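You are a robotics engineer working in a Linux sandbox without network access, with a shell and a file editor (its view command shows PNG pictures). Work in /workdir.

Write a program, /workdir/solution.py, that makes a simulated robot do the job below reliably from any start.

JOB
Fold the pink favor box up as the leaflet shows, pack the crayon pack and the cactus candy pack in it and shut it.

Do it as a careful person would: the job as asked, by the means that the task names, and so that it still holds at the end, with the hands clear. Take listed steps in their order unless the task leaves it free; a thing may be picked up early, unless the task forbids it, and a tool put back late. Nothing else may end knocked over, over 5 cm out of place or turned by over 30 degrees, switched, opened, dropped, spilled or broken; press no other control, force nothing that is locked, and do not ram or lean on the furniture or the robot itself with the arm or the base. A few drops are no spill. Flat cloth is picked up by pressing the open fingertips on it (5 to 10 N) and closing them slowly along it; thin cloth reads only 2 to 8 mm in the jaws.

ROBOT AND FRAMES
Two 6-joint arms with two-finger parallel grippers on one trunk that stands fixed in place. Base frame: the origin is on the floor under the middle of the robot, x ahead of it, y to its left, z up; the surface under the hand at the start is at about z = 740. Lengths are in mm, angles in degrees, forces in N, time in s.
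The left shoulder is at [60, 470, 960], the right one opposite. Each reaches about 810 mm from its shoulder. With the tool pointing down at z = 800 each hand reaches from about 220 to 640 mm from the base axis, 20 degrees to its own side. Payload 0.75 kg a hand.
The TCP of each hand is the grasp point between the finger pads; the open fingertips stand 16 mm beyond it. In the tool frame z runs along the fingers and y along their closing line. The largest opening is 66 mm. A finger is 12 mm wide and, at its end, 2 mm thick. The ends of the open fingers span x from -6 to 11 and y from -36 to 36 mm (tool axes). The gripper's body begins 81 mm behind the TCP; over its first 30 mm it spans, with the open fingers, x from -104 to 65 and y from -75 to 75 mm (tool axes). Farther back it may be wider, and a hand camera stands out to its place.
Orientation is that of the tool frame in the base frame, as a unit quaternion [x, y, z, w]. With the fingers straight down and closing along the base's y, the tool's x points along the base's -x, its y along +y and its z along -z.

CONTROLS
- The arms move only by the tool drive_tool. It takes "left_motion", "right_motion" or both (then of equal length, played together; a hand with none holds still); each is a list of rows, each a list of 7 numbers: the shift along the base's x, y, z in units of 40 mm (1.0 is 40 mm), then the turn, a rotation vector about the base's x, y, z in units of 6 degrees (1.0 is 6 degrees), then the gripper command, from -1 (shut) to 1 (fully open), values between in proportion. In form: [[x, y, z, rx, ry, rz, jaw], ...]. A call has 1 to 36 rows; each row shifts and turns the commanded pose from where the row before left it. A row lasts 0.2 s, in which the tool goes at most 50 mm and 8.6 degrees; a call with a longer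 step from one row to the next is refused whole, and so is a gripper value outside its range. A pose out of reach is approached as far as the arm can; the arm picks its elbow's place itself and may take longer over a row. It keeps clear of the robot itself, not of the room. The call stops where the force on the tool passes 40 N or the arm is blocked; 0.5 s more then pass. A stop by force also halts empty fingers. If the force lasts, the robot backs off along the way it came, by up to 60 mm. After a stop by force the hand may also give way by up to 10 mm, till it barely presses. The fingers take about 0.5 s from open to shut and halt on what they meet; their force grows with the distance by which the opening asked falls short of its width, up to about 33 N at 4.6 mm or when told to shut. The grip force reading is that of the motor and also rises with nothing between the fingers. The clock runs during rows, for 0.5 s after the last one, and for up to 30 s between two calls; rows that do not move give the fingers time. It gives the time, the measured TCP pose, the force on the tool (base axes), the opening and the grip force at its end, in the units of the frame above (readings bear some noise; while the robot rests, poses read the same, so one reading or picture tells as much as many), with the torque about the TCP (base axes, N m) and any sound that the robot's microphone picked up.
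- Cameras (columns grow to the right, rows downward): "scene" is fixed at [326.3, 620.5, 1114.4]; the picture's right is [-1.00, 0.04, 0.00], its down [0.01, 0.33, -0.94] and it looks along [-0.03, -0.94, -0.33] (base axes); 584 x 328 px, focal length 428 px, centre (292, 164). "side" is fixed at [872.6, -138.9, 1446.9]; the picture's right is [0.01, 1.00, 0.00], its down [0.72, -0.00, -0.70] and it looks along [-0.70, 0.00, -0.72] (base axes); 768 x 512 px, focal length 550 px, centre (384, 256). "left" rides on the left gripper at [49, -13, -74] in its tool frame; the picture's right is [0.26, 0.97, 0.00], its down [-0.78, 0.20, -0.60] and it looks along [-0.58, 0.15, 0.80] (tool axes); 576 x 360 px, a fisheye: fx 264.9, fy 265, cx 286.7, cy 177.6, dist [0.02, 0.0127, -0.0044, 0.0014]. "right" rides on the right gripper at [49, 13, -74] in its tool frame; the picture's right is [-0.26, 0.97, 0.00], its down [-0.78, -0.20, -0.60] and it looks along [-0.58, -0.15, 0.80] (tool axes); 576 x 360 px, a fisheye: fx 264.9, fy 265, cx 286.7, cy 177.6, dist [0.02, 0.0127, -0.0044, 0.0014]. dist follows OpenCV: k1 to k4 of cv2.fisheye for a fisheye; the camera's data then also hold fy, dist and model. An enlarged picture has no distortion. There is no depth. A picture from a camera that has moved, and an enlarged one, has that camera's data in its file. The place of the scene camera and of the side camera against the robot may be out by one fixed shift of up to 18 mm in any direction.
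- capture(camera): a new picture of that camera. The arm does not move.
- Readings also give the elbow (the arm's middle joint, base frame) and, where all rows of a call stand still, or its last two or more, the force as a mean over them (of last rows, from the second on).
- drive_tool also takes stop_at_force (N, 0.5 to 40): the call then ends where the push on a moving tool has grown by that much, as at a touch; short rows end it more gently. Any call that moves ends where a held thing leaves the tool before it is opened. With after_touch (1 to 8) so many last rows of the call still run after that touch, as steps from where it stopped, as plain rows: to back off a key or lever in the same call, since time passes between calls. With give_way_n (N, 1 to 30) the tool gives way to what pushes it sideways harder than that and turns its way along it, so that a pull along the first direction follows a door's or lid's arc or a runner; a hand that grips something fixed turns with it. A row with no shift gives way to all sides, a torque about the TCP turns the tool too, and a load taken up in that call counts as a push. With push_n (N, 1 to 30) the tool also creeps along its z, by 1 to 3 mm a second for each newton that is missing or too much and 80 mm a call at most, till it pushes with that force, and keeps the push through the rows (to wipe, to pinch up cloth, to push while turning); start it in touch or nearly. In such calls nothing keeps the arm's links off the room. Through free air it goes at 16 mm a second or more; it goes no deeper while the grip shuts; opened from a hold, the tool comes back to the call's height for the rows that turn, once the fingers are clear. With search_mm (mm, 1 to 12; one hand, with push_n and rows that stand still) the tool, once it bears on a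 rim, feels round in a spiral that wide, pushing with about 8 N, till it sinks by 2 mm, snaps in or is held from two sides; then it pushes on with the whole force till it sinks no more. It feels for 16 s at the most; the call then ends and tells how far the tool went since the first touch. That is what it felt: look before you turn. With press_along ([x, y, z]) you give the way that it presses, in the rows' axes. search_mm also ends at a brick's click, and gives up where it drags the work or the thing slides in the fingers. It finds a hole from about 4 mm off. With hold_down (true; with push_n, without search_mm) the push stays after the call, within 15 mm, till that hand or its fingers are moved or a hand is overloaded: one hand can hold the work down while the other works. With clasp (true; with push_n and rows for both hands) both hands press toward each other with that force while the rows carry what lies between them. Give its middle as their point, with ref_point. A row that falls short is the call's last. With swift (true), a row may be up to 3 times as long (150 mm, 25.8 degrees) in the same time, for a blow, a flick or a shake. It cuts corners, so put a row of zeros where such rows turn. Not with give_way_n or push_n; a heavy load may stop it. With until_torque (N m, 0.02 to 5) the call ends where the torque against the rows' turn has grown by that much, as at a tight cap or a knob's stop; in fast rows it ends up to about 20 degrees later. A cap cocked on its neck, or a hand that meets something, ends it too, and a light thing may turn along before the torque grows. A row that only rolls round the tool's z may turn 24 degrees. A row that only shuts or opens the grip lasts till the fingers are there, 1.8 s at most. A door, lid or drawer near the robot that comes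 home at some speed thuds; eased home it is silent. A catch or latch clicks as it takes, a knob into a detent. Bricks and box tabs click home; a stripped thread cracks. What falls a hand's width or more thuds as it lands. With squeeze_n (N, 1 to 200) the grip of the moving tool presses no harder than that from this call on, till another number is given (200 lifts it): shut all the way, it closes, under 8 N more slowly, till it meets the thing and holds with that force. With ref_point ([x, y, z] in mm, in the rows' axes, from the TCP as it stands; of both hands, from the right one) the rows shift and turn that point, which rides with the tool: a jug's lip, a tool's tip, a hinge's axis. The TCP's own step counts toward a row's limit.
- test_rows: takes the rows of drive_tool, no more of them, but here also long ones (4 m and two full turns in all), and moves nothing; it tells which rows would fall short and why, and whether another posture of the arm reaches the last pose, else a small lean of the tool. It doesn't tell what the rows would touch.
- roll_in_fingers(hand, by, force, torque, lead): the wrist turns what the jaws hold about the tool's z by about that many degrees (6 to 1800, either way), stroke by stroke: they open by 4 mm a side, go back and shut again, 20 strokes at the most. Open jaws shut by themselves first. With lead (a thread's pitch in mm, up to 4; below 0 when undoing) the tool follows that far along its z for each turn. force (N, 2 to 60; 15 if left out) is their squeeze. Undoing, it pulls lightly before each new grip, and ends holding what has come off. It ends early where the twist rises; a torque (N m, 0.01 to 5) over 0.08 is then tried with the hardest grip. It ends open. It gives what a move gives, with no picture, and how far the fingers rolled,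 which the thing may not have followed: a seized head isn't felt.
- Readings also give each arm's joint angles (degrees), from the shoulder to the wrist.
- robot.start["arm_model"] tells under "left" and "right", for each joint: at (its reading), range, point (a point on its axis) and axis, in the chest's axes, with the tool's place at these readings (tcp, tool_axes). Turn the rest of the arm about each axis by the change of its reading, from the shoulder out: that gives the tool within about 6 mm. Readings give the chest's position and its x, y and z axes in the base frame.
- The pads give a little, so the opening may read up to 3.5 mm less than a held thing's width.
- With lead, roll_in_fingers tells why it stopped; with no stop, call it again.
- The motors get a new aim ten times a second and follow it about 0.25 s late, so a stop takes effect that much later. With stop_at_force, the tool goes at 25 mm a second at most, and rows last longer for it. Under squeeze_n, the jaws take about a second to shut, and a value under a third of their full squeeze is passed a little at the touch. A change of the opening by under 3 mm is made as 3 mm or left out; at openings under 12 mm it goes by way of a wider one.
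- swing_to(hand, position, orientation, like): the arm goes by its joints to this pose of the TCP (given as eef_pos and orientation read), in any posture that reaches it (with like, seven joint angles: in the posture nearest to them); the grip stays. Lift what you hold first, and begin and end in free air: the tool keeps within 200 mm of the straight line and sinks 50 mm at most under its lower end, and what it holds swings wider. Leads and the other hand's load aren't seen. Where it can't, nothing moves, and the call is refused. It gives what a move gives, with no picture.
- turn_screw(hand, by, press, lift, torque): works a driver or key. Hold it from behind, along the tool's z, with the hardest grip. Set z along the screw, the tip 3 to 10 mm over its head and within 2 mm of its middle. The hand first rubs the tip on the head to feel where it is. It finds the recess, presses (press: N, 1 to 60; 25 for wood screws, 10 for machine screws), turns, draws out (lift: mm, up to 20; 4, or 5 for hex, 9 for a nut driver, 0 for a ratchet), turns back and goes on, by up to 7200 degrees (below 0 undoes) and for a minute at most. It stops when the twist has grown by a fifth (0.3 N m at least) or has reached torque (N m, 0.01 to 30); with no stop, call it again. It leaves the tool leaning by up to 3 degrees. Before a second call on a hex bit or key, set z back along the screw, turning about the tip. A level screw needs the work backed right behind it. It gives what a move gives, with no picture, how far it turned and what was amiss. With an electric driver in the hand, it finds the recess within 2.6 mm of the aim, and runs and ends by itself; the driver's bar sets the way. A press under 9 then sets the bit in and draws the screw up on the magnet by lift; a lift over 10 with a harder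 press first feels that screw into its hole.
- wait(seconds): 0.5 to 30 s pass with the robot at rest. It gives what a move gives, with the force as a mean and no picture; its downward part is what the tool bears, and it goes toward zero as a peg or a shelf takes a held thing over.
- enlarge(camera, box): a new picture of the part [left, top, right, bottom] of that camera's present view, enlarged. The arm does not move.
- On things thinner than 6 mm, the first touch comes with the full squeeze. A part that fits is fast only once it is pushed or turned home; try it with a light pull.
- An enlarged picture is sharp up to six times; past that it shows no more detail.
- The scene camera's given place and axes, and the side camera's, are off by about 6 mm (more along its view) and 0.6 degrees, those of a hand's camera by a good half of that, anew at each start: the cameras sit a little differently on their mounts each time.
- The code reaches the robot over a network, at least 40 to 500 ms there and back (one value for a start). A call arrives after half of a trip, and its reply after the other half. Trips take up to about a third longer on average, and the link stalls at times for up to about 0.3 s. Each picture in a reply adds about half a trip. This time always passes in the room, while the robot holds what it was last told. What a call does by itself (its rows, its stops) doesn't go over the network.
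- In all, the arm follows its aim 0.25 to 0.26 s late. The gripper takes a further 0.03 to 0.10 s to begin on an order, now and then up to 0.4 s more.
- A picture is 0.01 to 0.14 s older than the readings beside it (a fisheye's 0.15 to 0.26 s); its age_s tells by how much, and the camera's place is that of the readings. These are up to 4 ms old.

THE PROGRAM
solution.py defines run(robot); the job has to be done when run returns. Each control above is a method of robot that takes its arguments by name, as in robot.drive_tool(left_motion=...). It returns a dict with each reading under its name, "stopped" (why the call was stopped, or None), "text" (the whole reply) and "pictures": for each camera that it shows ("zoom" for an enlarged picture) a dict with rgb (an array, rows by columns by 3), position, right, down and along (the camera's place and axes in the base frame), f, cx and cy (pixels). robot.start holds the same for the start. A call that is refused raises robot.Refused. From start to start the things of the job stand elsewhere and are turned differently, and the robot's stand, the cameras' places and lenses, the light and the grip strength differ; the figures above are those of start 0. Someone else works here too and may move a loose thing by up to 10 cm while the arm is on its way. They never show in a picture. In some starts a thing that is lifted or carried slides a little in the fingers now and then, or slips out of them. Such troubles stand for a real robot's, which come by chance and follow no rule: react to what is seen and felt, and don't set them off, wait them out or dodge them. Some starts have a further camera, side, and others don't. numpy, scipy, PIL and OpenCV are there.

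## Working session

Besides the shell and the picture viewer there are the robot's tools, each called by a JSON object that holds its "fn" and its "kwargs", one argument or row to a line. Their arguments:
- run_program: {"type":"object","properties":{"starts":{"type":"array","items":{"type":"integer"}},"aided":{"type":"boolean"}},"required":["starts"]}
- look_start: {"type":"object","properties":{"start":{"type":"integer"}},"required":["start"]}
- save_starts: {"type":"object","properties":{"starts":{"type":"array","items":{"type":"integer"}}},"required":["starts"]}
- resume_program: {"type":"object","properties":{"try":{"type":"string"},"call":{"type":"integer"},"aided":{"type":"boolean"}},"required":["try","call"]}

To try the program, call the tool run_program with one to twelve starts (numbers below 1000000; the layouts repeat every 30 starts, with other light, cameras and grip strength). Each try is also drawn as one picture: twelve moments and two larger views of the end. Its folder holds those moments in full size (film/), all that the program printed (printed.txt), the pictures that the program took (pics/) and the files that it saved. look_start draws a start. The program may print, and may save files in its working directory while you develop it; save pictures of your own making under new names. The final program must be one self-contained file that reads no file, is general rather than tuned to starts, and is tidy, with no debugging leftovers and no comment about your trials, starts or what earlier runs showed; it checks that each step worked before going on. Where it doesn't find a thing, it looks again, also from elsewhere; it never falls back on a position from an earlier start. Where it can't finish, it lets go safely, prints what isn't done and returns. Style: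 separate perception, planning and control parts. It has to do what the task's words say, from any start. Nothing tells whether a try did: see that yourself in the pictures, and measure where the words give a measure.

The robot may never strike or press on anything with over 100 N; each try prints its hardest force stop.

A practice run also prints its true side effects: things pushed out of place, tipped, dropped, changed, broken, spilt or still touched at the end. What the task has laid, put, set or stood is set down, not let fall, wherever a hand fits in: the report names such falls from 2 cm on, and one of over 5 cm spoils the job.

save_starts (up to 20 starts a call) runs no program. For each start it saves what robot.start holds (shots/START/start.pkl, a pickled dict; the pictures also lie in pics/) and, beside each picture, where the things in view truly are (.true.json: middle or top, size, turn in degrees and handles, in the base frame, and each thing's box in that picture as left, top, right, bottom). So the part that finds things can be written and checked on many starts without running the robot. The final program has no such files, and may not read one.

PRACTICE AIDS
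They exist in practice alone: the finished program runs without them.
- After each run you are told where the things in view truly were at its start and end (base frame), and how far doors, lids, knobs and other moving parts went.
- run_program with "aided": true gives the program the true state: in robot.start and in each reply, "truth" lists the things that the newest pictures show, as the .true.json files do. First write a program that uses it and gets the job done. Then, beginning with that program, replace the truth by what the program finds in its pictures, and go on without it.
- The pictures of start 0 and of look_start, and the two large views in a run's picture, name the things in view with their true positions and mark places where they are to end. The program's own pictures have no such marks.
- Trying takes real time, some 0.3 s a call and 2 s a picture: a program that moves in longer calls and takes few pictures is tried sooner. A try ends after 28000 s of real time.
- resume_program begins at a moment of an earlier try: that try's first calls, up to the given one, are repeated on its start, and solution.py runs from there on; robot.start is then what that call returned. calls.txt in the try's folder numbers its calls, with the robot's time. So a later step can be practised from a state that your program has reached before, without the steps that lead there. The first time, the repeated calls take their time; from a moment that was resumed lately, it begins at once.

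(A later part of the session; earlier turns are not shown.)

```bash
cd /workdir && sed -n 561,1100p solution.py
```

```text
        gaps = eye + rays * ranges[:, None] - points
        errors = (gaps * normals).sum(axis=1)
        apart = np.maximum(np.abs(errors), np.linalg.norm(gaps, axis=1) - 2)
        aligned = (normals * (picture.edge_normals @ axes.T)).sum(axis=1) > 0.7
        return errors, apart, design, ranges / picture.focal[0] * aligned

    def update(self, pictures, slide=5.0):
        """Fit the model to pictures taken after the box may have slid by about `slide`.

        Returns the length of outline that fits and its share of the outline seen near the box.
        """
        pictures = [p for p in pictures if len(p.edge_rays) > 20]
        self._age(pictures, slide)
        if not pictures:
            return 0.0, 0.0
        state = self._search(pictures) if slide else self.state.copy()
        self.covariance += np.diag((state - self.state) ** 2)
        prior = np.linalg.inv(self.covariance + 1e-9 * np.eye(len(state)))
        for widest in (20, 12, 8, 5, 3, 2, 1, 0, 0):
            information, pull, fitting, seen = prior.copy(), prior @ (self.state - state), 0.0, 1e-6
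            for picture in pictures:
                errors, apart, design, lengths = self._match(picture, state)
                noise = 0.5 + 0.3 * lengths
                scale = 2 * noise + np.minimum(widest, np.sqrt(((design @ self.covariance) * design).sum(axis=1)))
                weights = lengths / 20 / noise ** 2 / (1 + (apart / scale) ** 2) ** 2 / (1 + widest)
                information += design.T @ (design * weights[:, None])
                pull += design.T @ (errors * weights)
                fitting += lengths[apart < 3 * noise].sum()
                seen += lengths[apart < 70].sum()
            state = state + np.linalg.solve(information, pull)
        if fitting / seen >= GOOD_FIT:
            self.state, self.covariance = state, np.linalg.inv(information)
        return fitting, fitting / seen


def find_pack(tracker, picture, name):
    """Middle, heading and misfit (mm) of a pack that lies on the table, or None."""
    _, length, width, height = PACKS[name]
    found = []
    for contour in picture.pack_outlines(name):
        foot, top = (cv2.convexHull(tracker.on_plane(picture, contour[:, 0], z).astype(np.float32))
                     for z in (0, height))
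        if len(foot) < 4 or not 1000 < cv2.contourArea(foot) < 20000:
            continue
        area, common = cv2.intersectConvexConvex(foot, top)
        if area > 1000:
            middle, (a, b), angle = cv2.minAreaRect(common)
            misfit = abs(max(a, b) - length) + abs(min(a, b) - width)
            if 150 < middle[0] < 800 and abs(middle[1]) < 650 and misfit < 45:
                found.append((np.array(middle), angle + (90 if b > a else 0), misfit))
    return min(found, key=lambda pack: pack[2], default=None)


def area_in_box(tracker, picture, name):
    """How much of a pack's colour (square mm) is seen between the box's walls."""
    origin, axes = tracker.box()
    eye, view, _ = tracker.camera(picture)
    grid = np.mgrid[-52:53:2, -78:79:2, 0:1].reshape(3, -1).T + PACKS[name][3] * UP
    pixels = picture.pixels((origin + grid @ axes.T - eye) @ view)
    return 4 * np.count_nonzero(map_coordinates(picture.packs[name].astype(np.uint8), pixels.T[::-1], order=0))


def find_table_edge(tracker, picture):
    """How far the table is seen to reach toward the robot (x)."""
    rows, columns = np.nonzero(grow(shrink(picture.table & (picture.rgb[:, :, 1] > 70), 9), 9))
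    points = tracker.on_plane(picture, np.c_[columns, rows], 0)
    return points[np.abs(points[:, 1]) < 350, 0].min(initial=np.inf)


def find_stand(tracker, picture):
    """Points on the table along the edges of the leaflet's stand."""
    count, labels, stats, _ = cv2.connectedComponentsWithStats(grow(picture.paper, 5).astype(np.uint8))
    large = np.isin(labels, [i for i in range(1, count) if stats[i, cv2.CC_STAT_AREA] > 1500])
    rows, columns = np.nonzero(large & picture.paper & grow(picture.table, 11))
    points = tracker.on_plane(picture, np.c_[columns, rows], 0)
    eye = tracker.camera(picture)[0]
    keep = (points[:, 0] > 450) & (points[:, 0] < 900) & (np.abs(points[:, 1]) < 450)
    for shift in ((0, 0), (12, 0), (-12, 0), (0, 12), (0, -12)):
        keep &= ~tracker.blank.hits(tracker.frames(tracker.state), eye,
                                    np.c_[points + shift, np.full(len(points), TABLE)] - eye)
    return points[keep]


# =============================================================================
# Control
# =============================================================================

class Setback(Exception):
    """A step did not go as planned."""


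class Key:
    """A waypoint for the middle of a hand's fingertips. What is left out stays as it is.

    `force` is a push to be kept up, `rows` a fixed duration; with `swing` the
    wrist turns by its joints and not by the shortest way.
    """

    def __init__(self, hand, position=None, axes=None, opening=None, speed=150, force=None, rows=None, swing=False):
        self.hand, self.position, self.axes, self.opening, self.force = hand, position, axes, opening, force
        self.speed, self.rows, self.swing = speed, rows, swing


class Arm:
    """Turns true fingertip poses into rows, making up for the joints' errors, friction and softness."""

    STIFFNESS = np.array([120, 330, 300, 30, 55, 20.0])  # N m per radian
    WORTH_TRIMMING = np.array([0.07, 0.07, 0.1, 0.4, 0.25, 0.6])

    def __init__(self, hand, reply, tracker):
        self.hand, self.tracker = hand, tracker
        self.sent_opening, self.pressing = OPEN, False
        self.heading = np.zeros(6)
        # How far the command leads the reading: friction and sag of each joint, and an offset of the pose.
        self.lag = np.r_[0.15, 0.9, 0.5, 0.15, 0.2, 0.15, 0, -0.07, 0, 0, 0, 0, np.zeros(6)]
        self.lag_covariance = np.diag(np.r_[0.1, 0.25, 0.2, 0.1, 0.1, 0.1, 0, 0.04, 0.06, 0.3, 0.3, 0, [0] * 6] ** 2)
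        self.read(reply)
        self.restart()

    def read(self, reply):
        tool = Rotation.from_quat(reply[self.hand + "_orientation"]).as_matrix()
        self.joints = arm_joints(self.hand, reply[self.hand + "_eef_pos"] + TIP * tool[:, 2], tool,
                                 np.delete(reply[self.hand + "_joint angles"], 2))
        self.width = reply[self.hand + "_grip_width"]
        self.load = np.linalg.norm(reply[self.hand + "_contact_force"])

    def restart(self):
        """Take the measured pose as the commanded one, as the robot does after a stop."""
        self.sent = self._tcp(self.joints)
        self.stay()
        self.lag[12:], self.lag_covariance[12:], self.lag_covariance[:, 12:] = 0, 0, 0
        self.lag_covariance[12:, 12:] = np.diag([12, 12, 25, 0.4, 0.4, 0.4])

    def stay(self):
        """Drop the rows that were not sent and aim at where the hand is."""
        self.command, self.opening, self.target = self.sent, self.sent_opening, self.joints
        self.force, self.residue = np.zeros(3), np.zeros(6)

    def confirm(self, rows):
        """Note the rows that the robot has played."""
        for row in np.array(rows):
            self.sent, self.sent_opening = self._advance(self.sent, row), (row[6] + 1) * OPEN / 2

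    @staticmethod
    def _advance(pose, row):
        return pose[0] + 40 * row[:3], rotation(6 * row[3:6]) @ pose[1]

    def _tcp(self, joints):
        tip, tool = arm_chain(self.hand, joints)[:2]
        return tip - TIP * tool[:, 2], tool

    def _error(self, joints):
        return self.tracker.joint_error(self.hand, joints, self.heading)

    def aim(self):
        """Where the fingertips are meant to be, and the tool's axes there."""
        return arm_chain(self.hand, self.target + self._error(self.target))[:2]

    def pose(self):
        """Where the fingertips truly are, and the tool's axes there."""
        return arm_chain(self.hand, self.joints + self._error(self.joints))[:2]

    def miss(self):
        return self.pose()[0] - self.aim()[0]

    def _swing(self, start, tool, end, end_tool):
        """Tool axes along a straight way on which the wrist's joints turn evenly."""
        first, last = arm_joints(self.hand, start, tool), arm_joints(self.hand, end, end_tool)
        count = int(np.abs(last - first).max() / 15) + 1
        for share in np.arange(1, count + 1) / count:
            joints = first + (last - first) * share
            for _ in range(4):
                tip, _, axes, places = arm_chain(self.hand, joints)
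                slope = np.cross(axes[:3], tip - places[:3])
                miss = start + (end - start) * share - tip
                joints[:3] += np.degrees(np.linalg.solve(slope @ slope.T + 400 * np.eye(3), slope @ miss))
            yield share, arm_chain(self.hand, joints)[1]

    def path(self, keys):
        """One pose for each row of a smooth way through the keys."""
        position, tool = self.aim()
        times, values, tools = [0.0], [np.r_[position, self.opening, self.force]], [tool]
        for key in keys:
            start, end = values[-1], values[-1].copy()
            for part, value in ((slice(0, 3), key.position), (3, key.opening), (slice(4, 7), key.force)):
                if value is not None:
                    end[part] = value
            end_tool = tools[-1] if key.axes is None else key.axes
            turns = list(self._swing(start[:3], tools[-1], end[:3], end_tool)) if key.swing else [(1, end_tool)]
            for share, tool in turns:
                step = start + (end - start) * share - values[-1]
                times.append(times[-1] + (key.rows or max(
                    0.02, np.linalg.norm(step[:3]) / (0.2 * key.speed), abs(step[3]) / 20,
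                    np.linalg.norm(step[4:]) / 14, np.linalg.norm(rotation_vector(tool @ tools[-1].T)) / 7)))
                values.append(values[-1] + step)
                tools.append(tool)
        pace = np.ones(int(np.ceil(times[-1] + 2.6)))
        pace[0], pace[-3:] = 0.5, (0.55, 0.27, 0.08)
        poses = []
        for time in np.cumsum(pace) / pace.sum() * times[-1]:
            i = min(np.searchsorted(times, time), len(times) - 1) - 1
            share = (time - times[i]) / (times[i + 1] - times[i])
            poses.append((values[i] + (values[i + 1] - values[i]) * share,
                          rotation(rotation_vector(tools[i + 1] @ tools[i].T) * share) @ tools[i]))
        return poses

    def row(self, values, tool):
        """The row that leads to the next pose of a path."""
        joints = arm_joints(self.hand, values[:3], tool, self.target)
        nearly = joints - self._error(self.target)
        step = joints - self._error(nearly) - self.target
        self.heading = np.clip(self.heading + step / 0.15, -1, 1)
        self.residue *= np.exp(-np.abs(step).max() / 12)
        self.target, self.opening, self.force = joints - self._error(nearly), values[3], values[4:]
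        self.pressing = self.force.any()
        tip, _, axes, places = arm_chain(self.hand, joints)
        flex = np.degrees(np.cross(axes, tip - places) @ self.force / 1000 / self.STIFFNESS)
        lead = self.lag[:6] * self.heading + self.lag[6:12] * gravity_torque(self.hand, joints) + self.residue
        position, tool = self._tcp(np.clip(self.target + lead + flex, JOINT_LOW + 2, JOINT_HIGH - 2))
        shift = np.round((position + self.lag[12:15] - self.command[0]) / 40, 2)
        turn = np.round(rotation_vector(rotation(self.lag[15:]) @ tool @ self.command[1].T) / 6, 2)
        row = np.r_[shift, turn, np.clip(2 * self.opening / OPEN - 1, -1, 1)]
        self.command = self._advance(self.command, row)
        return row

    def learn(self):
        """Update the lag from where the arm has come to rest in free air."""
        position, tool = self._tcp(self.joints)
        axes, places = arm_chain(self.hand, self.joints)[2:]
        slope = np.r_[np.radians(np.cross(axes, position - places)).T, axes.T]
        lead = np.r_[self.command[0] - position, rotation_vector(self.command[1] @ tool.T)]
        design = np.c_[slope * self.heading, slope * gravity_torque(self.hand, self.joints), np.eye(6)]
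        noise = slope @ np.diag(np.square([0.15, 0.4, 0.3, 0.6, 0.6, 0.6])) @ slope.T + 0.05 * np.eye(6)
        cross = self.lag_covariance @ design.T
        gain = cross @ np.linalg.inv(design @ cross + noise)
        self.lag += gain @ (lead - design @ self.lag)
        self.lag_covariance -= gain @ cross.T
        self.residue = np.linalg.solve(slope.T @ slope + 0.01 * np.eye(6), slope.T @ (lead - design @ self.lag))

    def trim(self):
        """Turn round the joints that have gone too far."""
        miss = self.target - self.joints
        back = (np.abs(miss) > self.WORTH_TRIMMING) & (np.sign(miss) != self.heading)
        self.heading[back], self.residue[back] = np.sign(miss[back]), 0


class Driver:
    """Moves both arms and takes pictures."""

    ROWS_PER_CALL = 36
    # Card has slid in the jaws, or a hand has come to the edge of the margin round the base.
    HARMLESS = r"held thing|body; short by 1?\d\.\d mm"

    def __init__(self, robot, tracker):
        self.robot = robot
        self.arms = {hand: Arm(hand, robot.start, tracker) for hand in SIDE}
        self.scene = Picture("scene", robot.start["pictures"]["scene"])
        self.heard = ""

    def _rows(self, paths):
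        """Rows along the paths, and for each row the number of its pose."""
        rows, numbers = {hand: [] for hand in paths}, []
        for i in range(max(map(len, paths.values()))):
            step = {hand: self.arms[hand].row(*path[min(i, len(path) - 1)]) for hand, path in paths.items()}
            parts = 1 + int(max(max(np.linalg.norm(r[:3]) / 1.2, np.linalg.norm(r[3:6]) / 1.39) for r in step.values()))
            numbers += [i] * parts
            for hand, row in step.items():
                for part in np.diff(np.round(np.linspace(np.zeros(6), row[:6], parts + 1), 2), axis=0):
                    rows[hand].append(np.round(np.r_[part, row[6]], 2).tolist())
        return rows, numbers

    def _send(self, rows, options):
        """Play one call's rows; returns how many were played, and why not all of them."""
        try:
            reply = self.robot.drive_tool(**{hand + "_motion": rows[hand] for hand in rows}, **options)
        except self.robot.Refused as refusal:
            return 0, f"a move was refused: {refusal}"
        self.heard += str(reply.get("heard") or "")
        short = {hand: f"{name} in {reply[name]}"
                 for hand in SIDE for name in reply if f"{hand} hand out of reach" in name}
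        reason = reply["stopped"] or "; ".join(short.values())
        last = re.search(r"row (\d+)", reason)
        played = int(last.group(1)) if last else self.ROWS_PER_CALL
        for hand, arm in self.arms.items():
            arm.read(reply)
            arm.confirm(rows.get(hand, [])[:played])
            if reply["stopped"] or hand in short:
                arm.restart()
        return played, reason

    def _play(self, paths, options, stops=3):
        """Follow the paths, and take them up again after a few stops that do no harm."""
        rows, numbers = self._rows(paths)
        holds = {hand: arm.path([Key(hand)]) for hand, arm in self.arms.items() if hand not in paths}
        for first in range(0, len(numbers), self.ROWS_PER_CALL):
            played, reason = self._send({hand: rows[hand][first:][:self.ROWS_PER_CALL] for hand in rows}, options)
            if reason:
                for hand in paths:
                    self.arms[hand].stay()
                if not stops:
                    raise Setback(reason)
                done = numbers[min(first + played, len(numbers)) - 1]
                rest = {**holds, **{hand: path[done + 1:] + 3 * path[-1:] for hand, path in paths.items()}}
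                if not re.search(self.HARMLESS, reason):
                    self._play(self._ease(rest, reason), options, stops - 1)
                self._play(rest, options, stops - 1)
                return

    def _ease(self, paths, reason):
        """Lighten the push of an overloaded hand, and return gentle ways back to the paths."""
        pushing = [hand for hand in SIDE if f"({hand} hand): the force" in reason and paths[hand][0][0][4:].any()]
        if not pushing:
            raise Setback(reason)
        for hand in pushing:
            paths[hand] = [(np.r_[values[:4], 0.7 * values[4:]], tool) for values, tool in paths[hand]]
        return {hand: self.arms[hand].path([Key(hand, values[:3], tool, speed=60), Key(hand, force=values[4:])])
                for hand, ((values, tool), *_) in paths.items()}

    def move(self, *keys, free=False, exact=False, **options):
        """Move the hands through their keys. With `free` they end in free air; `exact` then trims the miss."""
        hands = [hand for hand in SIDE if any(key.hand == hand for key in keys)]
        self._play({hand: self.arms[hand].path([key for key in keys if key.hand == hand]) for hand in hands}, options)
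        for hand in hands if free or exact else []:
            self.arms[hand].learn()
        off = [hand for hand in hands if exact and np.linalg.norm(self.arms[hand].miss()) > 2]
        if off:
            for hand in off:
                self.arms[hand].trim()
            self.move(*map(Key, off))

    def press(self, hands, force, height=2 * HALF_CARD):
        """Lower the fingertips onto a level surface and keep pressing on it."""
        arms, keys = [self.arms[hand] for hand in hands], []
        for arm in arms:
            position, tool = arm.aim()
            position[2] = TABLE + height + abs(tool[2, 1]) * arm.opening / 2 + 5 * abs(tool[2, 0])
            keys += [Key(arm.hand, position, speed=50), Key(arm.hand, rows=1), Key(arm.hand, force=-force * UP)]
        self.move(*keys)
        keys = [Key(arm.hand, arm.aim()[0] + arm.miss() * UP, speed=50) for arm in arms if arm.miss()[2] < -3]
        if keys:
            self.move(*keys)

    def picture(self, hand, data=None):
        arm = self.arms[hand]
        return Picture(hand, data or self.robot.capture(camera=hand)["pictures"][hand],
                       (arm.joints.copy(), arm.heading.copy()))

    def scene_picture(self, point, radius):
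        """The scene camera's view of what lies within `radius` of a point."""
        ray = (point - self.scene.position) @ self.scene.axes
        middle, half = self.scene.pixels(ray[None])[0], radius * self.scene.focal * (1, 0.7) / ray[2]
        size = np.array(self.scene.table.shape[::-1])
        box = np.r_[np.clip(middle - half, 0, size - 40), np.clip(middle + half, 40, size)]
        return Picture("scene", self.robot.enlarge(camera="scene", box=box.astype(int).tolist())["pictures"]["zoom"])


# =============================================================================
# Planning
# =============================================================================

BACKWARD, OUTWARD, INWARD = (1, 0, 0), (0, 1, 0), (0, -1, 0)


class Hand:
    """Makes one hand's waypoints.

    A place is (toward the lid, outward, up) in the box's frame; a lean holds the angles of `attitude`.
    """

    def __init__(self, arm, tracker):
        self.arm, self.tracker = arm, tracker
        self.name, self.side = arm.hand, SIDE[arm.hand]

    def vector(self, shift):
        return rot_z(self.tracker.place()[2]) @ (np.array(shift) * (1, self.side, 1))

    def point(self, place):
        return np.r_[self.tracker.place()[:2], TABLE] + self.vector(place)

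    def to(self, *pose, **more):
        return Key(self.name, *pose, **more)

    def at(self, place, lean=None, opening=None, speed=150, **more):
        axes = lean and rot_z(self.tracker.place()[2]) @ attitude(self.name, *lean)
        return self.to(self.point(place), axes, opening, speed, **more)

    def by(self, shift, speed=150, **more):
        return self.to(self.arm.aim()[0] + self.vector(shift), speed=speed, **more)

    def aside(self, lean=(20, 0, 90)):
        """Clear of the box, with the jaws open and the camera on it."""
        x, y, _ = self.tracker.place()
        position = np.clip(x - 10, 330, 390), y + 190 * self.side, TABLE + 115
        return self.to(position, attitude(self.name, *lean), OPEN, swing=True)

    def jaws(self, opening):
        return self.to(opening=opening)

    def push(self, force, **more):
        return self.to(force=-force * UP, **more)

    def pause(self, seconds):
        return self.to(rows=seconds / 0.2)

    def lift_off(self, height):
        """Ease off a push, rise straight up and open."""
        position = self.arm.pose()[0]
        return [self.to(position, force=0), self.to(position + 20 * UP, rows=1.5),
                self.to(position + height * UP, opening=OPEN)]

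    def finger(self, place, lean, opening, other, speed=50, **more):
        """One fingertip at a place, with the second one toward `other`."""
        key = self.at(place, lean, opening, speed, **more)
        key.position += key.axes[:, 1] * np.sign(key.axes[:, 1] @ self.vector(other)) * opening / 2
        return key

    def astride(self, angle, radius, out, back, up=0.52, speed=50, opening=OPEN, hinge=FLOOR_U, roll=None):
        """Jaws round the side edge of a panel that stands at `angle`, with the lower finger behind it."""
        roll = roll or min(angle, 105)
        body = self.vector((back, np.sqrt(1 - back ** 2 - up ** 2), up))
        normal = self.vector((-sin(roll), 0, cos(roll)))
        jaws = unit(normal - body * (normal @ body))
        place = self.point((hinge + radius * cos(angle), out, HALF_CARD + radius * sin(angle)))
        axes = np.c_[self.side * np.cross(jaws, body), -self.side * jaws, -body]
        return self.to(place + jaws * opening / 2 - HALF_CARD * normal, axes, opening, speed)

    def turned(self, key, place, angle):
        """A key carried along with a panel that folds toward the front about a crease at `place`."""
        hinge, turn = self.point(place), rotation(-self.side * angle * self.vector(OUTWARD))
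        key.position, key.axes = hinge + turn @ (key.position - hinge), turn @ key.axes
        return key

    def with_lid(self, key, angle):
        """A key for the upright lid, carried along as the lid is lowered by `angle`."""
        return self.turned(key, (FLOOR_U, 0, HALF_CARD + WALL), angle)

    def holds_two_layers(self):
        return 3.8 < self.arm.width < 9


class Job:
    """The steps of the job. Each one checks its result, raises Setback if it is amiss, and can be done again."""

    PARKING = np.array([500.0, 385.0])
    WORKPLACE = np.array([372.0, 0.0, 0.0])
    HOLDING = (20, 0, -90)

    def __init__(self, robot):
        self.tracker = Tracker()
        self.driver = Driver(robot, self.tracker)
        self.hands = {name: Hand(arm, self.tracker) for name, arm in self.driver.arms.items()}
        self.left, self.right = self.both = self.hands["left"], self.hands["right"]
        self.stand, self.table_edge = np.zeros((0, 2)), BASE_X
        self.packs = {}

    def steps(self):
        left, right = self.both
        return [("find the blank and the packs", self.survey),
                ("make room round the blank", self.make_room),
                ("lay the blank straight", self.straighten),
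                ("lift the lid's edge", self.pry_wing),
                ("crease the front and the back wall", self.crease_walls),
                ("fold the front wall up", self.fold_front),
                ("fold the left ears in", self.fold_ears, left, right),
                ("fold the right ears in", self.fold_ears, right, left),
                ("roll the left wall in and lock it", self.lock_side, left, self.close_left_side),
                ("roll the right wall in and lock it", self.lock_side, right, self.close_right_side),
                ("pack the crayons", self.pack, "crayon pack"),
                ("pack the candy", self.pack, "candy pack"),
                ("fold the lid's wings in", self.fold_wings),
                ("shut the lid", self.shut_lid),
                ("make sure that the wings are inside", self.check_wings)]

    # ---- shared moves

    def move(self, *keys, **options):
        self.driver.move(*keys, **options)

    def fold(self, name):
        return self.tracker.fold(name)

    def look(self, folds=None, slide=4.0):
        """Bring what is known up to date; `folds` are the angles that should have changed."""
        self.tracker.expect(folds or {})
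        pictures = [self.driver.picture(hand) for hand in SIDE]
        pictures.append(self.driver.scene_picture(self.left.point((40, 0, 50)), 300))
        if self.tracker.update(pictures, slide)[1] < GOOD_FIT:
            raise Setback("the box does not look as it should")
        return pictures

    def approach(self, plan, folds=None):
        """Go through the planned keys, look from there, and follow the box if it isn't where it was."""
        self.move(*plan(), free=True)
        for _ in range(3):
            self.look(folds)
            keys, folds = {key.hand: key for key in plan()}.values(), None
            off = max(np.linalg.norm(key.position - self.hands[key.hand].arm.aim()[0]) for key in keys)
            if off > 30:
                raise Setback("the box has been moved")
            self.move(*keys, exact=True)
            if off < 8:
                return

    def room(self, keys):
        return min(room(key.hand, key.position, key.axes, self.stand) for key in keys)

    def easiest(self, options):
        """The first list of keys that leaves the arm room, or else the one with the most room."""
        return max(options, key=lambda keys: min(self.room(keys), 0))

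    def withdraw(self, hand):
        """Put down a pack, let go, draw the fingers out along their length and go aside."""
        if hand.arm.width - hand.arm.opening > 35:
            self.move(hand.to(np.r_[hand.arm.aim()[0][:2], TABLE + 80]), hand.at((-25, 50, 80)),
                      hand.at((-25, 240, 80)), hand.at((-25, 240, 6), speed=80))
        position, axes = hand.arm.aim()
        back = position - 70 * axes[:, 2]
        high = np.r_[back[:2], max(back[2], TABLE + 130)]
        self.move(hand.push(0), hand.jaws(np.clip(hand.arm.width + 12, 38, OPEN)))
        self.move(hand.to(back, speed=70), hand.to(high), hand.to(hand.aside().position + 15 * UP), hand.aside(),
                  free=True, squeeze_n=200)

    def back_off(self):
        """Withdraw both hands; one that holds the box goes last."""
        for hand in sorted(self.both, key=lambda hand: hand.arm.width - hand.arm.opening > 1.2 or hand.arm.pressing):
            self.withdraw(hand)

    def recover(self):
        """After a setback, get clear and find out how the box is now."""
        self.back_off()
        self.look({name: angle for name, angle in self.tracker.folds().items()
                   if angle > 4 or not name.endswith(("top", "inner"))}, slide=20)

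    def astray(self):
        """Whether the box has wandered too far for both hands to work on it."""
        return (np.abs(self.tracker.place() - self.WORKPLACE - (8, 0, 0)) > (28, 40, 13)).any()

    def bring_back(self, hand, yaw=0):
        """Carry the box to the workplace, with the hand that grips it."""
        position, axes = hand.arm.aim()
```

```bash
cd /workdir && sed -n 1101,1440p solution.py
```

```text
        (x, y, _), turn = self.WORKPLACE, rot_z(yaw - self.tracker.place()[2])
        self.move(hand.to((x, y, TABLE) + turn @ (position - hand.point((0, 0, 0))), turn @ axes, speed=50))
        self.tracker.expect_place(x, y, yaw)
        self.look()

    # ---- finding things

    def survey(self):
        """Find the blank, and learn the errors of the arms and cameras by viewing it from several postures."""
        pictures = [self.driver.picture(hand) for hand in SIDE]
        unsighted = {p.camera for p in pictures if not self.tracker.sight_fingers(p)}
        found = self.tracker.find_blank(pictures + [self.driver.scene])
        x, y, _ = self.tracker.place()
        for out, height, lean in ((170, 240, (0, 0, 0)), (115, 110, (15, 0, -90)), (170, 90, (50, 0, 0)),
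                                  (130, 90, (30, 0, 90)), (140, 120, (0, 0, 180, -8))):
            self.move(*[hand.to((np.clip(x, 330, 360), y / 2 + hand.side * out, TABLE + height),
                                attitude(hand.name, *lean), OPEN, swing=True) for hand in self.both], free=True)
            found = found or self.tracker.find_blank([self.driver.picture(hand) for hand in SIDE])
            if found:
                views = self.look(slide=0.3)
                unsighted = {p.camera for p in views if p.camera in unsighted and not self.tracker.sight_fingers(p)}
                pictures += views
        if not found:
            raise Setback("the blank is not to be seen")
        self.stand = np.vstack([find_stand(self.tracker, picture) for picture in pictures[:4]])
        self.table_edge = min(find_table_edge(self.tracker, picture) for picture in pictures)
        for name in PACKS:
            self.spot(name, pictures, 30)

    def spot(self, name, pictures, tolerance):
        """Note where a pack is, if one of the pictures shows it whole."""
        seen = [pack for pack in (find_pack(self.tracker, p, name) for p in pictures) if pack and pack[2] < tolerance]
        if seen:
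            self.packs[name] = min(seen, key=lambda pack: pack[2])[:2]
        return bool(seen)

    def search(self, name):
        """Look for a pack from several places above its side of the table."""
        hand = self.hands[PACKS[name][0]]
        for x, out, turn in ((400, 330, 180), (340, 330, 0), (420, 120, 0),
                             (380, 120, 180), (350, 480, 90), (520, 380, 90)):
            axes = attitude(hand.name, turn=turn)
            self.move(hand.to((x, hand.side * out, TABLE + 240), axes, OPEN, swing=True), free=True)
            if self.spot(name, [self.driver.picture(hand.name)], 30):
                return
        raise Setback(f"the {name} is not to be seen")

    # ---- packs

    def pick(self, name, goal, goal_headings, pitches):
        """Grip a pack so that it can be set down at `goal`, and return the key for that."""
        hand = self.hands[PACKS[name][0]]

        def wrist_travel(keys):
            rolls = [hand.arm.joints[5]] + [arm_joints(key.hand, key.position, key.axes)[5] for key in keys]
            return np.abs(np.diff(rolls)).sum()

        def plan(middle, heading):
            options = []
            for pitch in pitches:
                lean = attitude(hand.name, 0, 0, 180, pitch)
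                options += sorted(([hand.to(np.r_[middle, TABLE + 7], rot_z(heading + flip) @ lean, speed=80),
                                    hand.to(np.r_[goal, TABLE + 7], rot_z(turned) @ lean)]
                                   for flip in (0, 180) for turned in goal_headings), key=wrist_travel)
            return self.easiest(options)

        near, misses = False, 0
        for _ in range(12):
            if name not in self.packs:
                self.search(name)
            expected = self.packs.pop(name)
            grip = plan(*expected)[0]
            if self.room([grip]) < -6:
                self.draw_out(name, expected[0])
                near = False
                continue
            aslant = misses % 4 * 10  # a view that has failed is taken from another angle
            above = grip.position + grip.axes @ ((4 + aslant, 0, -30) if near else (20 + 2 * aslant, 0, -100))
            self.move(hand.to(above, grip.axes, OPEN, swing=True), free=True, exact=near)
            seen = self.spot(name, [self.driver.picture(hand.name)], 16)
            off = np.linalg.norm(self.packs[name][0] - expected[0]) if seen else np.inf
            if near and off < 6:
                grip, goal = plan(*self.packs[name])
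                self.move(grip, hand.pause(0.2), hand.to(opening=0, rows=0.01), hand.pause(1), squeeze_n=7)
                self.check_grip(name)
                return goal
            if near and not seen:
                self.packs[name] = expected
            near, misses = off < 30, misses + (not seen)
        raise Setback(f"the {name} could not be made out")

    def draw_out(self, name, middle):
        """Press on a pack that lies where it can't be gripped, and draw it toward the open table."""
        hand = self.hands[PACKS[name][0]]
        top = np.r_[middle, TABLE + PACKS[name][3]]
        way = 70 * unit(np.r_[(420, 370 * hand.side) - middle, 0])
        axes = self.easiest([[hand.to(top - 15 * UP, attitude(hand.name, 0, back, turn))]
                             for back in (0, 15, -15, 30, -30) for turn in (0, 90, 180)])[0].axes
        self.move(hand.to(top + 60 * UP, axes, 0, swing=True), hand.to(top + 12 * UP), exact=True)
        self.driver.press([hand.name], 7, PACKS[name][3])
        self.move(hand.to(hand.arm.aim()[0] + way, speed=50))
        self.move(*hand.lift_off(70), free=True)

    def check_grip(self, name):
        hand, _, width, _ = PACKS[name]
        if not -6 < self.hands[hand].arm.width - width < 3:
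            raise Setback(f"the {name} is not in the fingers")

    def make_room(self):
        """Set aside each pack that lies where the blank and the hands have to go."""
        for name, (side, length, width, _) in PACKS.items():
            hand = self.hands[side]
            if name not in self.packs:
                self.search(name)
            middle, heading = self.packs[name]
            if hand.side * middle[1] - (length * abs(sin(heading)) + width * abs(cos(heading))) / 2 > 325:
                continue
            place = self.PARKING * (1, hand.side)
            goal = self.pick(name, place, (30 * hand.side, 210 * hand.side), (0, 15, -15, 30, -30))
            self.move(hand.by((0, 0, 15), 60), hand.to(goal.position + 15 * UP, goal.axes, swing=True), free=True)
            self.check_grip(name)
            self.move(hand.to(goal.position - UP, speed=40), hand.pause(0.2), hand.jaws(OPEN))
            self.move(hand.to(goal.position + 70 * UP), hand.aside(), squeeze_n=200)
            self.packs[name] = place, 30 * hand.side

    # ---- the flat blank

    def short_of_stand(self, x):
        """This x for the flat blank, or a lesser one at which its flap stays clear of the leaflet's stand."""
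        ahead = np.sort(self.stand[np.abs(self.stand[:, 1]) < 90, 0])
        foot = ahead[10:].min(initial=np.inf)  # the nearest few points may be noise
        return np.clip(foot - 276, 285, x)

    def straighten(self):
        self.slide(np.array([self.short_of_stand(316), 5, 0]))

    def slide(self, goal, slack=1.0):
        """Press on both side walls and draw the blank to a place (x, y, yaw)."""
        def way(hand):
            start, options = self.tracker.place(), []
            rows = max(np.abs((goal - start) / (60, 60, 30)).max(), 0.5)
            for u, out, back in product((0, 35, 82), (6, 14, 22, 30), (0, 10, 20)):
                options.append([hand.to((x, y, TABLE) + rot_z(yaw) @ (u, 115 * hand.side, 0),
                                        attitude(hand.name, out, back, -hand.side * yaw), rows=rows)
                                for x, y, yaw in np.linspace(start, goal, 7)])
            return self.easiest(options)

        def above(height, opening, **more):
            return [hand.to(key.position + height * UP, key.axes, opening, **more)
                    for hand in self.both for key in way(hand)[:1]]

        for attempt in range(6):
            if np.abs((goal - self.tracker.place()) / (7, 15, 4)).max() < slack + attempt / 10:
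                return
            if attempt == 0:
                self.approach(lambda: above(60, OPEN, swing=True))
            self.move(*above(20, 0), *above(12, 0), free=True)
            self.driver.press(SIDE, 12)
            keys = way(self.left) + way(self.right)
            for key in keys:
                key.position[2] = self.hands[key.hand].arm.aim()[0][2]
            strain = np.array([hand.arm.miss() for hand in self.both])
            self.move(*keys)
            lags = np.clip(strain - [hand.arm.miss() for hand in self.both], -12, 12)
            self.move(*[hand.to(hand.arm.aim()[0] + (lag[0], lags[:, 1].mean(), 0), speed=50)
                        for hand, lag in zip(self.both, lags)])
            self.move(*[key for hand in self.both for key in hand.lift_off(58)], free=True)
            self.tracker.expect_place(*goal)
            self.look()
        raise Setback("the blank does not follow the fingers")

    def pry_wing(self):
        """Draw the right wing's edge against a fingertip that stands on the table, and raise it with that finger."""
        left, right = self.both
        u, edge, span = 178, 122.6, 46
        if self.fold("right wing") > 7:
            return
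        self.approach(lambda: [right.finger((u, edge + 6, 45), (10,), OPEN, INWARD, 150, swing=True),
                               left.at((u, 60, 45), (35, 0, 90), OPEN, swing=True)])
        self.move(right.finger((u, edge + 6, 10), (10,), OPEN, INWARD, 120), left.at((u, 60, 12)), exact=True)
        self.driver.press(["right"], 10, 0)
        self.driver.press(["left"], 14)
        sunk = right.arm.miss()[2]
        self.move(left.by((0, -18, 0), 30), right.pause(0.6), right.by((0, -6, sunk), rows=1, force=0))
        self.move(*[right.by((0, -6 - span * (1 - cos(a)), sunk + 1.3 * span * sin(a)), 25) for a in range(0, 46, 5)])
        self.move(right.by((0, 35, 5), 60), right.by((-10, 55, 40)),
                  left.pause(0.2), left.push(0), left.by((0, 0, 50)), free=True)
        self.look({"right wing": 14})
        if self.fold("right wing") < 7:
            raise Setback("the wing lies flat")

    def crease_walls(self):
        """Lift the lid twice: with the front wall held down, then with the floor held down."""
        left, right = self.both
        holding = (0, 0, 180, 15)
        if self.creased():
            return
        if self.tracker.place()[0] < self.table_edge + 80:  # the front wall needs the table under it
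            self.slide(np.array([self.short_of_stand(min(self.table_edge + 95, self.WORKPLACE[0])), 0, 0]))
        self.move(left.at((-40, 20, 70), (10, 0, 135), OPEN, swing=True),
                  right.finger((172, 160, 60), (56,), OPEN, INWARD, 150, swing=True), free=True)
        self.approach(lambda: [left.at((-69, -30, 40), holding),
                               right.finger((172, 140, 25), (56,), OPEN, INWARD, 100)])
        self.move(left.at((-69, -30, 12)), right.finger((172, 132, 5), (56,), OPEN, INWARD, 60), exact=True)
        self.driver.press(["left"], 19)
        self.move(*[right.finger(place, (56,), OPEN, INWARD, 40) for place in ((172, 90, 5), (170, 62, 10))])
        self.move(*[right.astride(angle, 222, 60, back, speed=90, hinge=-FLOOR_U)
                    for angle, back in ((10, 0.1), (25, 0.2), (40, 0.3), (55, 0.35))], right.pause(1))
        self.move(*[right.astride(angle, 222, 60, back, speed=110, hinge=-FLOOR_U)
                    for angle, back in ((40, 0.3), (25, 0.2), (10, 0.15))])
        u = max(-32, 272 - self.tracker.place()[0])
        self.move(left.push(0), left.by((0, 0, 45)), left.at((u, 10, 55), (20, 0, 110), 40),
                  left.at((u, 10, 15), (25, 0, 90)), free=True)
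        self.driver.press(["left"], 20)
        self.move(*[right.astride(*pose, speed=70) for pose in
                    ((45, 95, 58, 0.35), (70, 75, 55, 0.4), (85, 55, 50, 0.4), (80 - 0.7 * u, 47, 50, 0.4))],
                  right.pause(1))
        self.move(right.astride(70, 55, 62, 0.35, 0.4, 80), right.astride(38, 65, 64, 0.35, 0.42, 80))
        self.move(left.push(0), left.by((0, 0, 50)), left.at((-20, 130, 70), opening=OPEN),
                  right.astride(38, 70, 160, 0.35, 0.42, 100), right.at((0, 170, 80), (25, 0, 40)), free=True)
        self.look({"front": 8, "back": 38, "lid": 0}, slide=10)
        if not self.creased():
            raise Setback("the walls are not creased")

    def creased(self):
        return self.fold("front") > 10 and self.fold("back") > 26

    # ---- walls and ears

    def fold_front(self):
        """Hook the front wall far over the floor and keep it there, so that it springs back to upright."""
        left, right = self.both
        lean = (0, -10, -90)

        def edge(angle):
            place = outer_face("front", 54.2, -26, {"front": angle}) + (14, 0, -12)
            return left.finger(place, lean, OPEN, BACKWARD, 30)

        def face(angle, opening, speed=50):
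            return left.finger(outer_face("front", 44, -26, {"front": angle}),
                               (min(25, 0.6 * (angle - 50)), -10, -90), opening, BACKWARD, speed)

        self.slide(self.WORKPLACE)
        self.move(left.finger((-100, 60, 70), lean, OPEN, BACKWARD, 150, swing=True),
                  right.at((20, 80, 70), (37, 0, 90), OPEN, swing=True), free=True)
        self.approach(lambda: [left.finger((-117, 26, 40), lean, OPEN, BACKWARD, 150), right.at((28, 60, 40))])
        self.move(left.finger((-115, 26, 6), lean, OPEN, BACKWARD, 100), right.at((28, 44, 12), opening=36), exact=True)
        self.driver.press(["right"], 18)
        self.move(*map(edge, (19, 25, 30, 40, 50)))
        self.move(*[face(*step) for step in ((73, 60), (88, 50), (105, 40), (125, 35), (136, 30))], face(150, 30, 20))
        for angle in (156, 160, 163, 166):
            if left.arm.pose()[0][2] > TABLE + 27 and max(left.arm.load, right.arm.load) < 30:
                self.move(face(angle, 30, 15))
        self.move(left.pause(5))
        self.move(*[face(angle, 45, speed) for angle, speed in ((150, 70), (120, 70), (95, 40), (70, 30))],
                  left.finger((-75, 56, 80), (25, -10, -90), 45, BACKWARD, 100))
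        self.move(left.at((-60, 128, 95), opening=OPEN),
                  right.push(0), right.at((25, 75, 70)), right.at((-10, 150, 90), (25, 0, 90), OPEN), free=True)
        self.look({"front": 87, "left front ear": -12, "right front ear": -12})
        if self.fold("front") < 81:
            raise Setback("the front wall does not stand")

    def hold_floor(self, hand):
        """Press the floor down, with a finger that keeps the front wall from tipping inward."""
        self.move(hand.at((-19, 30, 65), opening=26), hand.at((-22, 12, 10)), free=True)
        self.driver.press([hand.name], 20)

    def reach_in(self, hand):
        """Come to rest above the floor, clear of the walls, and look."""
        self.approach(lambda: [hand.aside(self.HOLDING), hand.at((-25, 42, 115), self.HOLDING)])

    def fold_ears(self, hand, helper):
        """Sweep and pinch the front ear, then scoop the back ear over."""
        front_ear, back_ear = f"{hand.name} front ear", f"{hand.name} back ear"

        def front(along, out, inside, opening, speed, pitch=-12):
            place = outer_face("front", along, -out, {"front": self.fold("front")}, -HALF_CARD - inside)
            return hand.at(place, (8, 0, -90, pitch), opening, speed)

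        def back(angle, along=36, gap=0, speed=50, **more):
            folds = {"back": self.fold("back"), "left back ear": angle}
            place = outer_face("left back ear", along, -28 - max(gap, 0) / 2, folds, gap)
            return hand.finger(place, (50, 0, 0, -20), OPEN, INWARD, speed, **more)

        self.slide(self.WORKPLACE, 2.5)
        self.move(hand.aside((8, 0, -90, -12)), helper.aside(self.HOLDING), free=True)
        self.approach(lambda: [front(80, 128, -20, OPEN, 150), helper.at((-10, 42, 90), self.HOLDING, OPEN)])
        self.hold_floor(helper)
        if self.fold(front_ear) < 70:
            self.move(front(65, 74, -22, 0, 120, -8), front(27, 74, -22, 0, 100, -8), front(22, 116, -20, 0, 80, -8),
                      front(16, 118, 12, 56, 50), front(20, 85, 10, 52, 60), front(22, 54, 6, 42, 60))
            self.move(front(22, 54, 8, 6, 50), hand.pause(0.2))
            if hand.arm.width > 11:
                raise Setback("the ear has jammed")
            self.move(front(22, 56, 24, 40, 50), front(35, 106, 24, 45, 70), front(90, 125, 20, 45, 150))
            self.tracker.expect({front_ear: 91})
        if self.fold(back_ear) < 70:
            self.approach(lambda: [back(0, 75, -55, 150, swing=True), back(0, 66, 12, 80)])
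            self.move(back(0, 38, 12), *[back(angle) for angle in (30, 60, 90, 120, 150, 175)], back(175, gap=-5))
            self.move(*[back(angle, speed=80) for angle in (150, 120, 80)], back(70, 80, speed=120))
            self.tracker.expect({back_ear: 91})
        if hand is self.left:
            self.move(helper.push(0), helper.at((-10, 42, 90)), helper.at((-10, 150, 100), opening=OPEN),
                      hand.aside(), free=True)
        self.look()
        if min(self.fold(front_ear), self.fold(back_ear)) < 70:
            raise Setback("an ear stands out")

    # ---- side walls

    def lock_side(self, hand, close):
        """Roll a side wall in unless it stands, and press on it till its tabs have clicked into the floor."""
        if not self.side_stands(hand):
            close()
            self.look()
        if not self.side_stands(hand):
            raise Setback(f"the {hand.name} wall has sprung open")
        self.move(hand.at((-10, 79, 90), (-5, 0, 90, -8), 0), hand.at((-10, 79, 66)), exact=True)
        self.driver.press([hand.name], 24, 58)
        self.move(hand.push(0), hand.at((-10, 79, 85)), hand.at((-10, 150, 110)), hand.aside(), free=True)
        if self.driver.heard.count("click") < 2:
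            raise Setback("the tabs have not clicked")
        parts = "outer", "top", "inner", "back ear", "front ear"
        self.tracker.expect({f"{hand.name} {part}": 90 for part in parts}, 1)
        self.look()

    def side_stands(self, hand):
        return self.fold(f"{hand.name} outer") > 78

    def close_left_side(self):
        """Hold the back wall upright, lift the box by it to get under the left side, and roll that in."""
        left, right = self.both
        if not left.arm.force.any():
            if self.fold("left outer") < 15:
                self.slide(self.WORKPLACE, 2.5)
            self.move(right.aside(), free=True)
            self.reach_in(left)
            self.hold_floor(left)
        self.approach(lambda: [right.astride(60, 90, 170, 0.4, 0.5, 150), right.astride(24, 68, 160, 0.4, 0.45, 120)])
        try:
```

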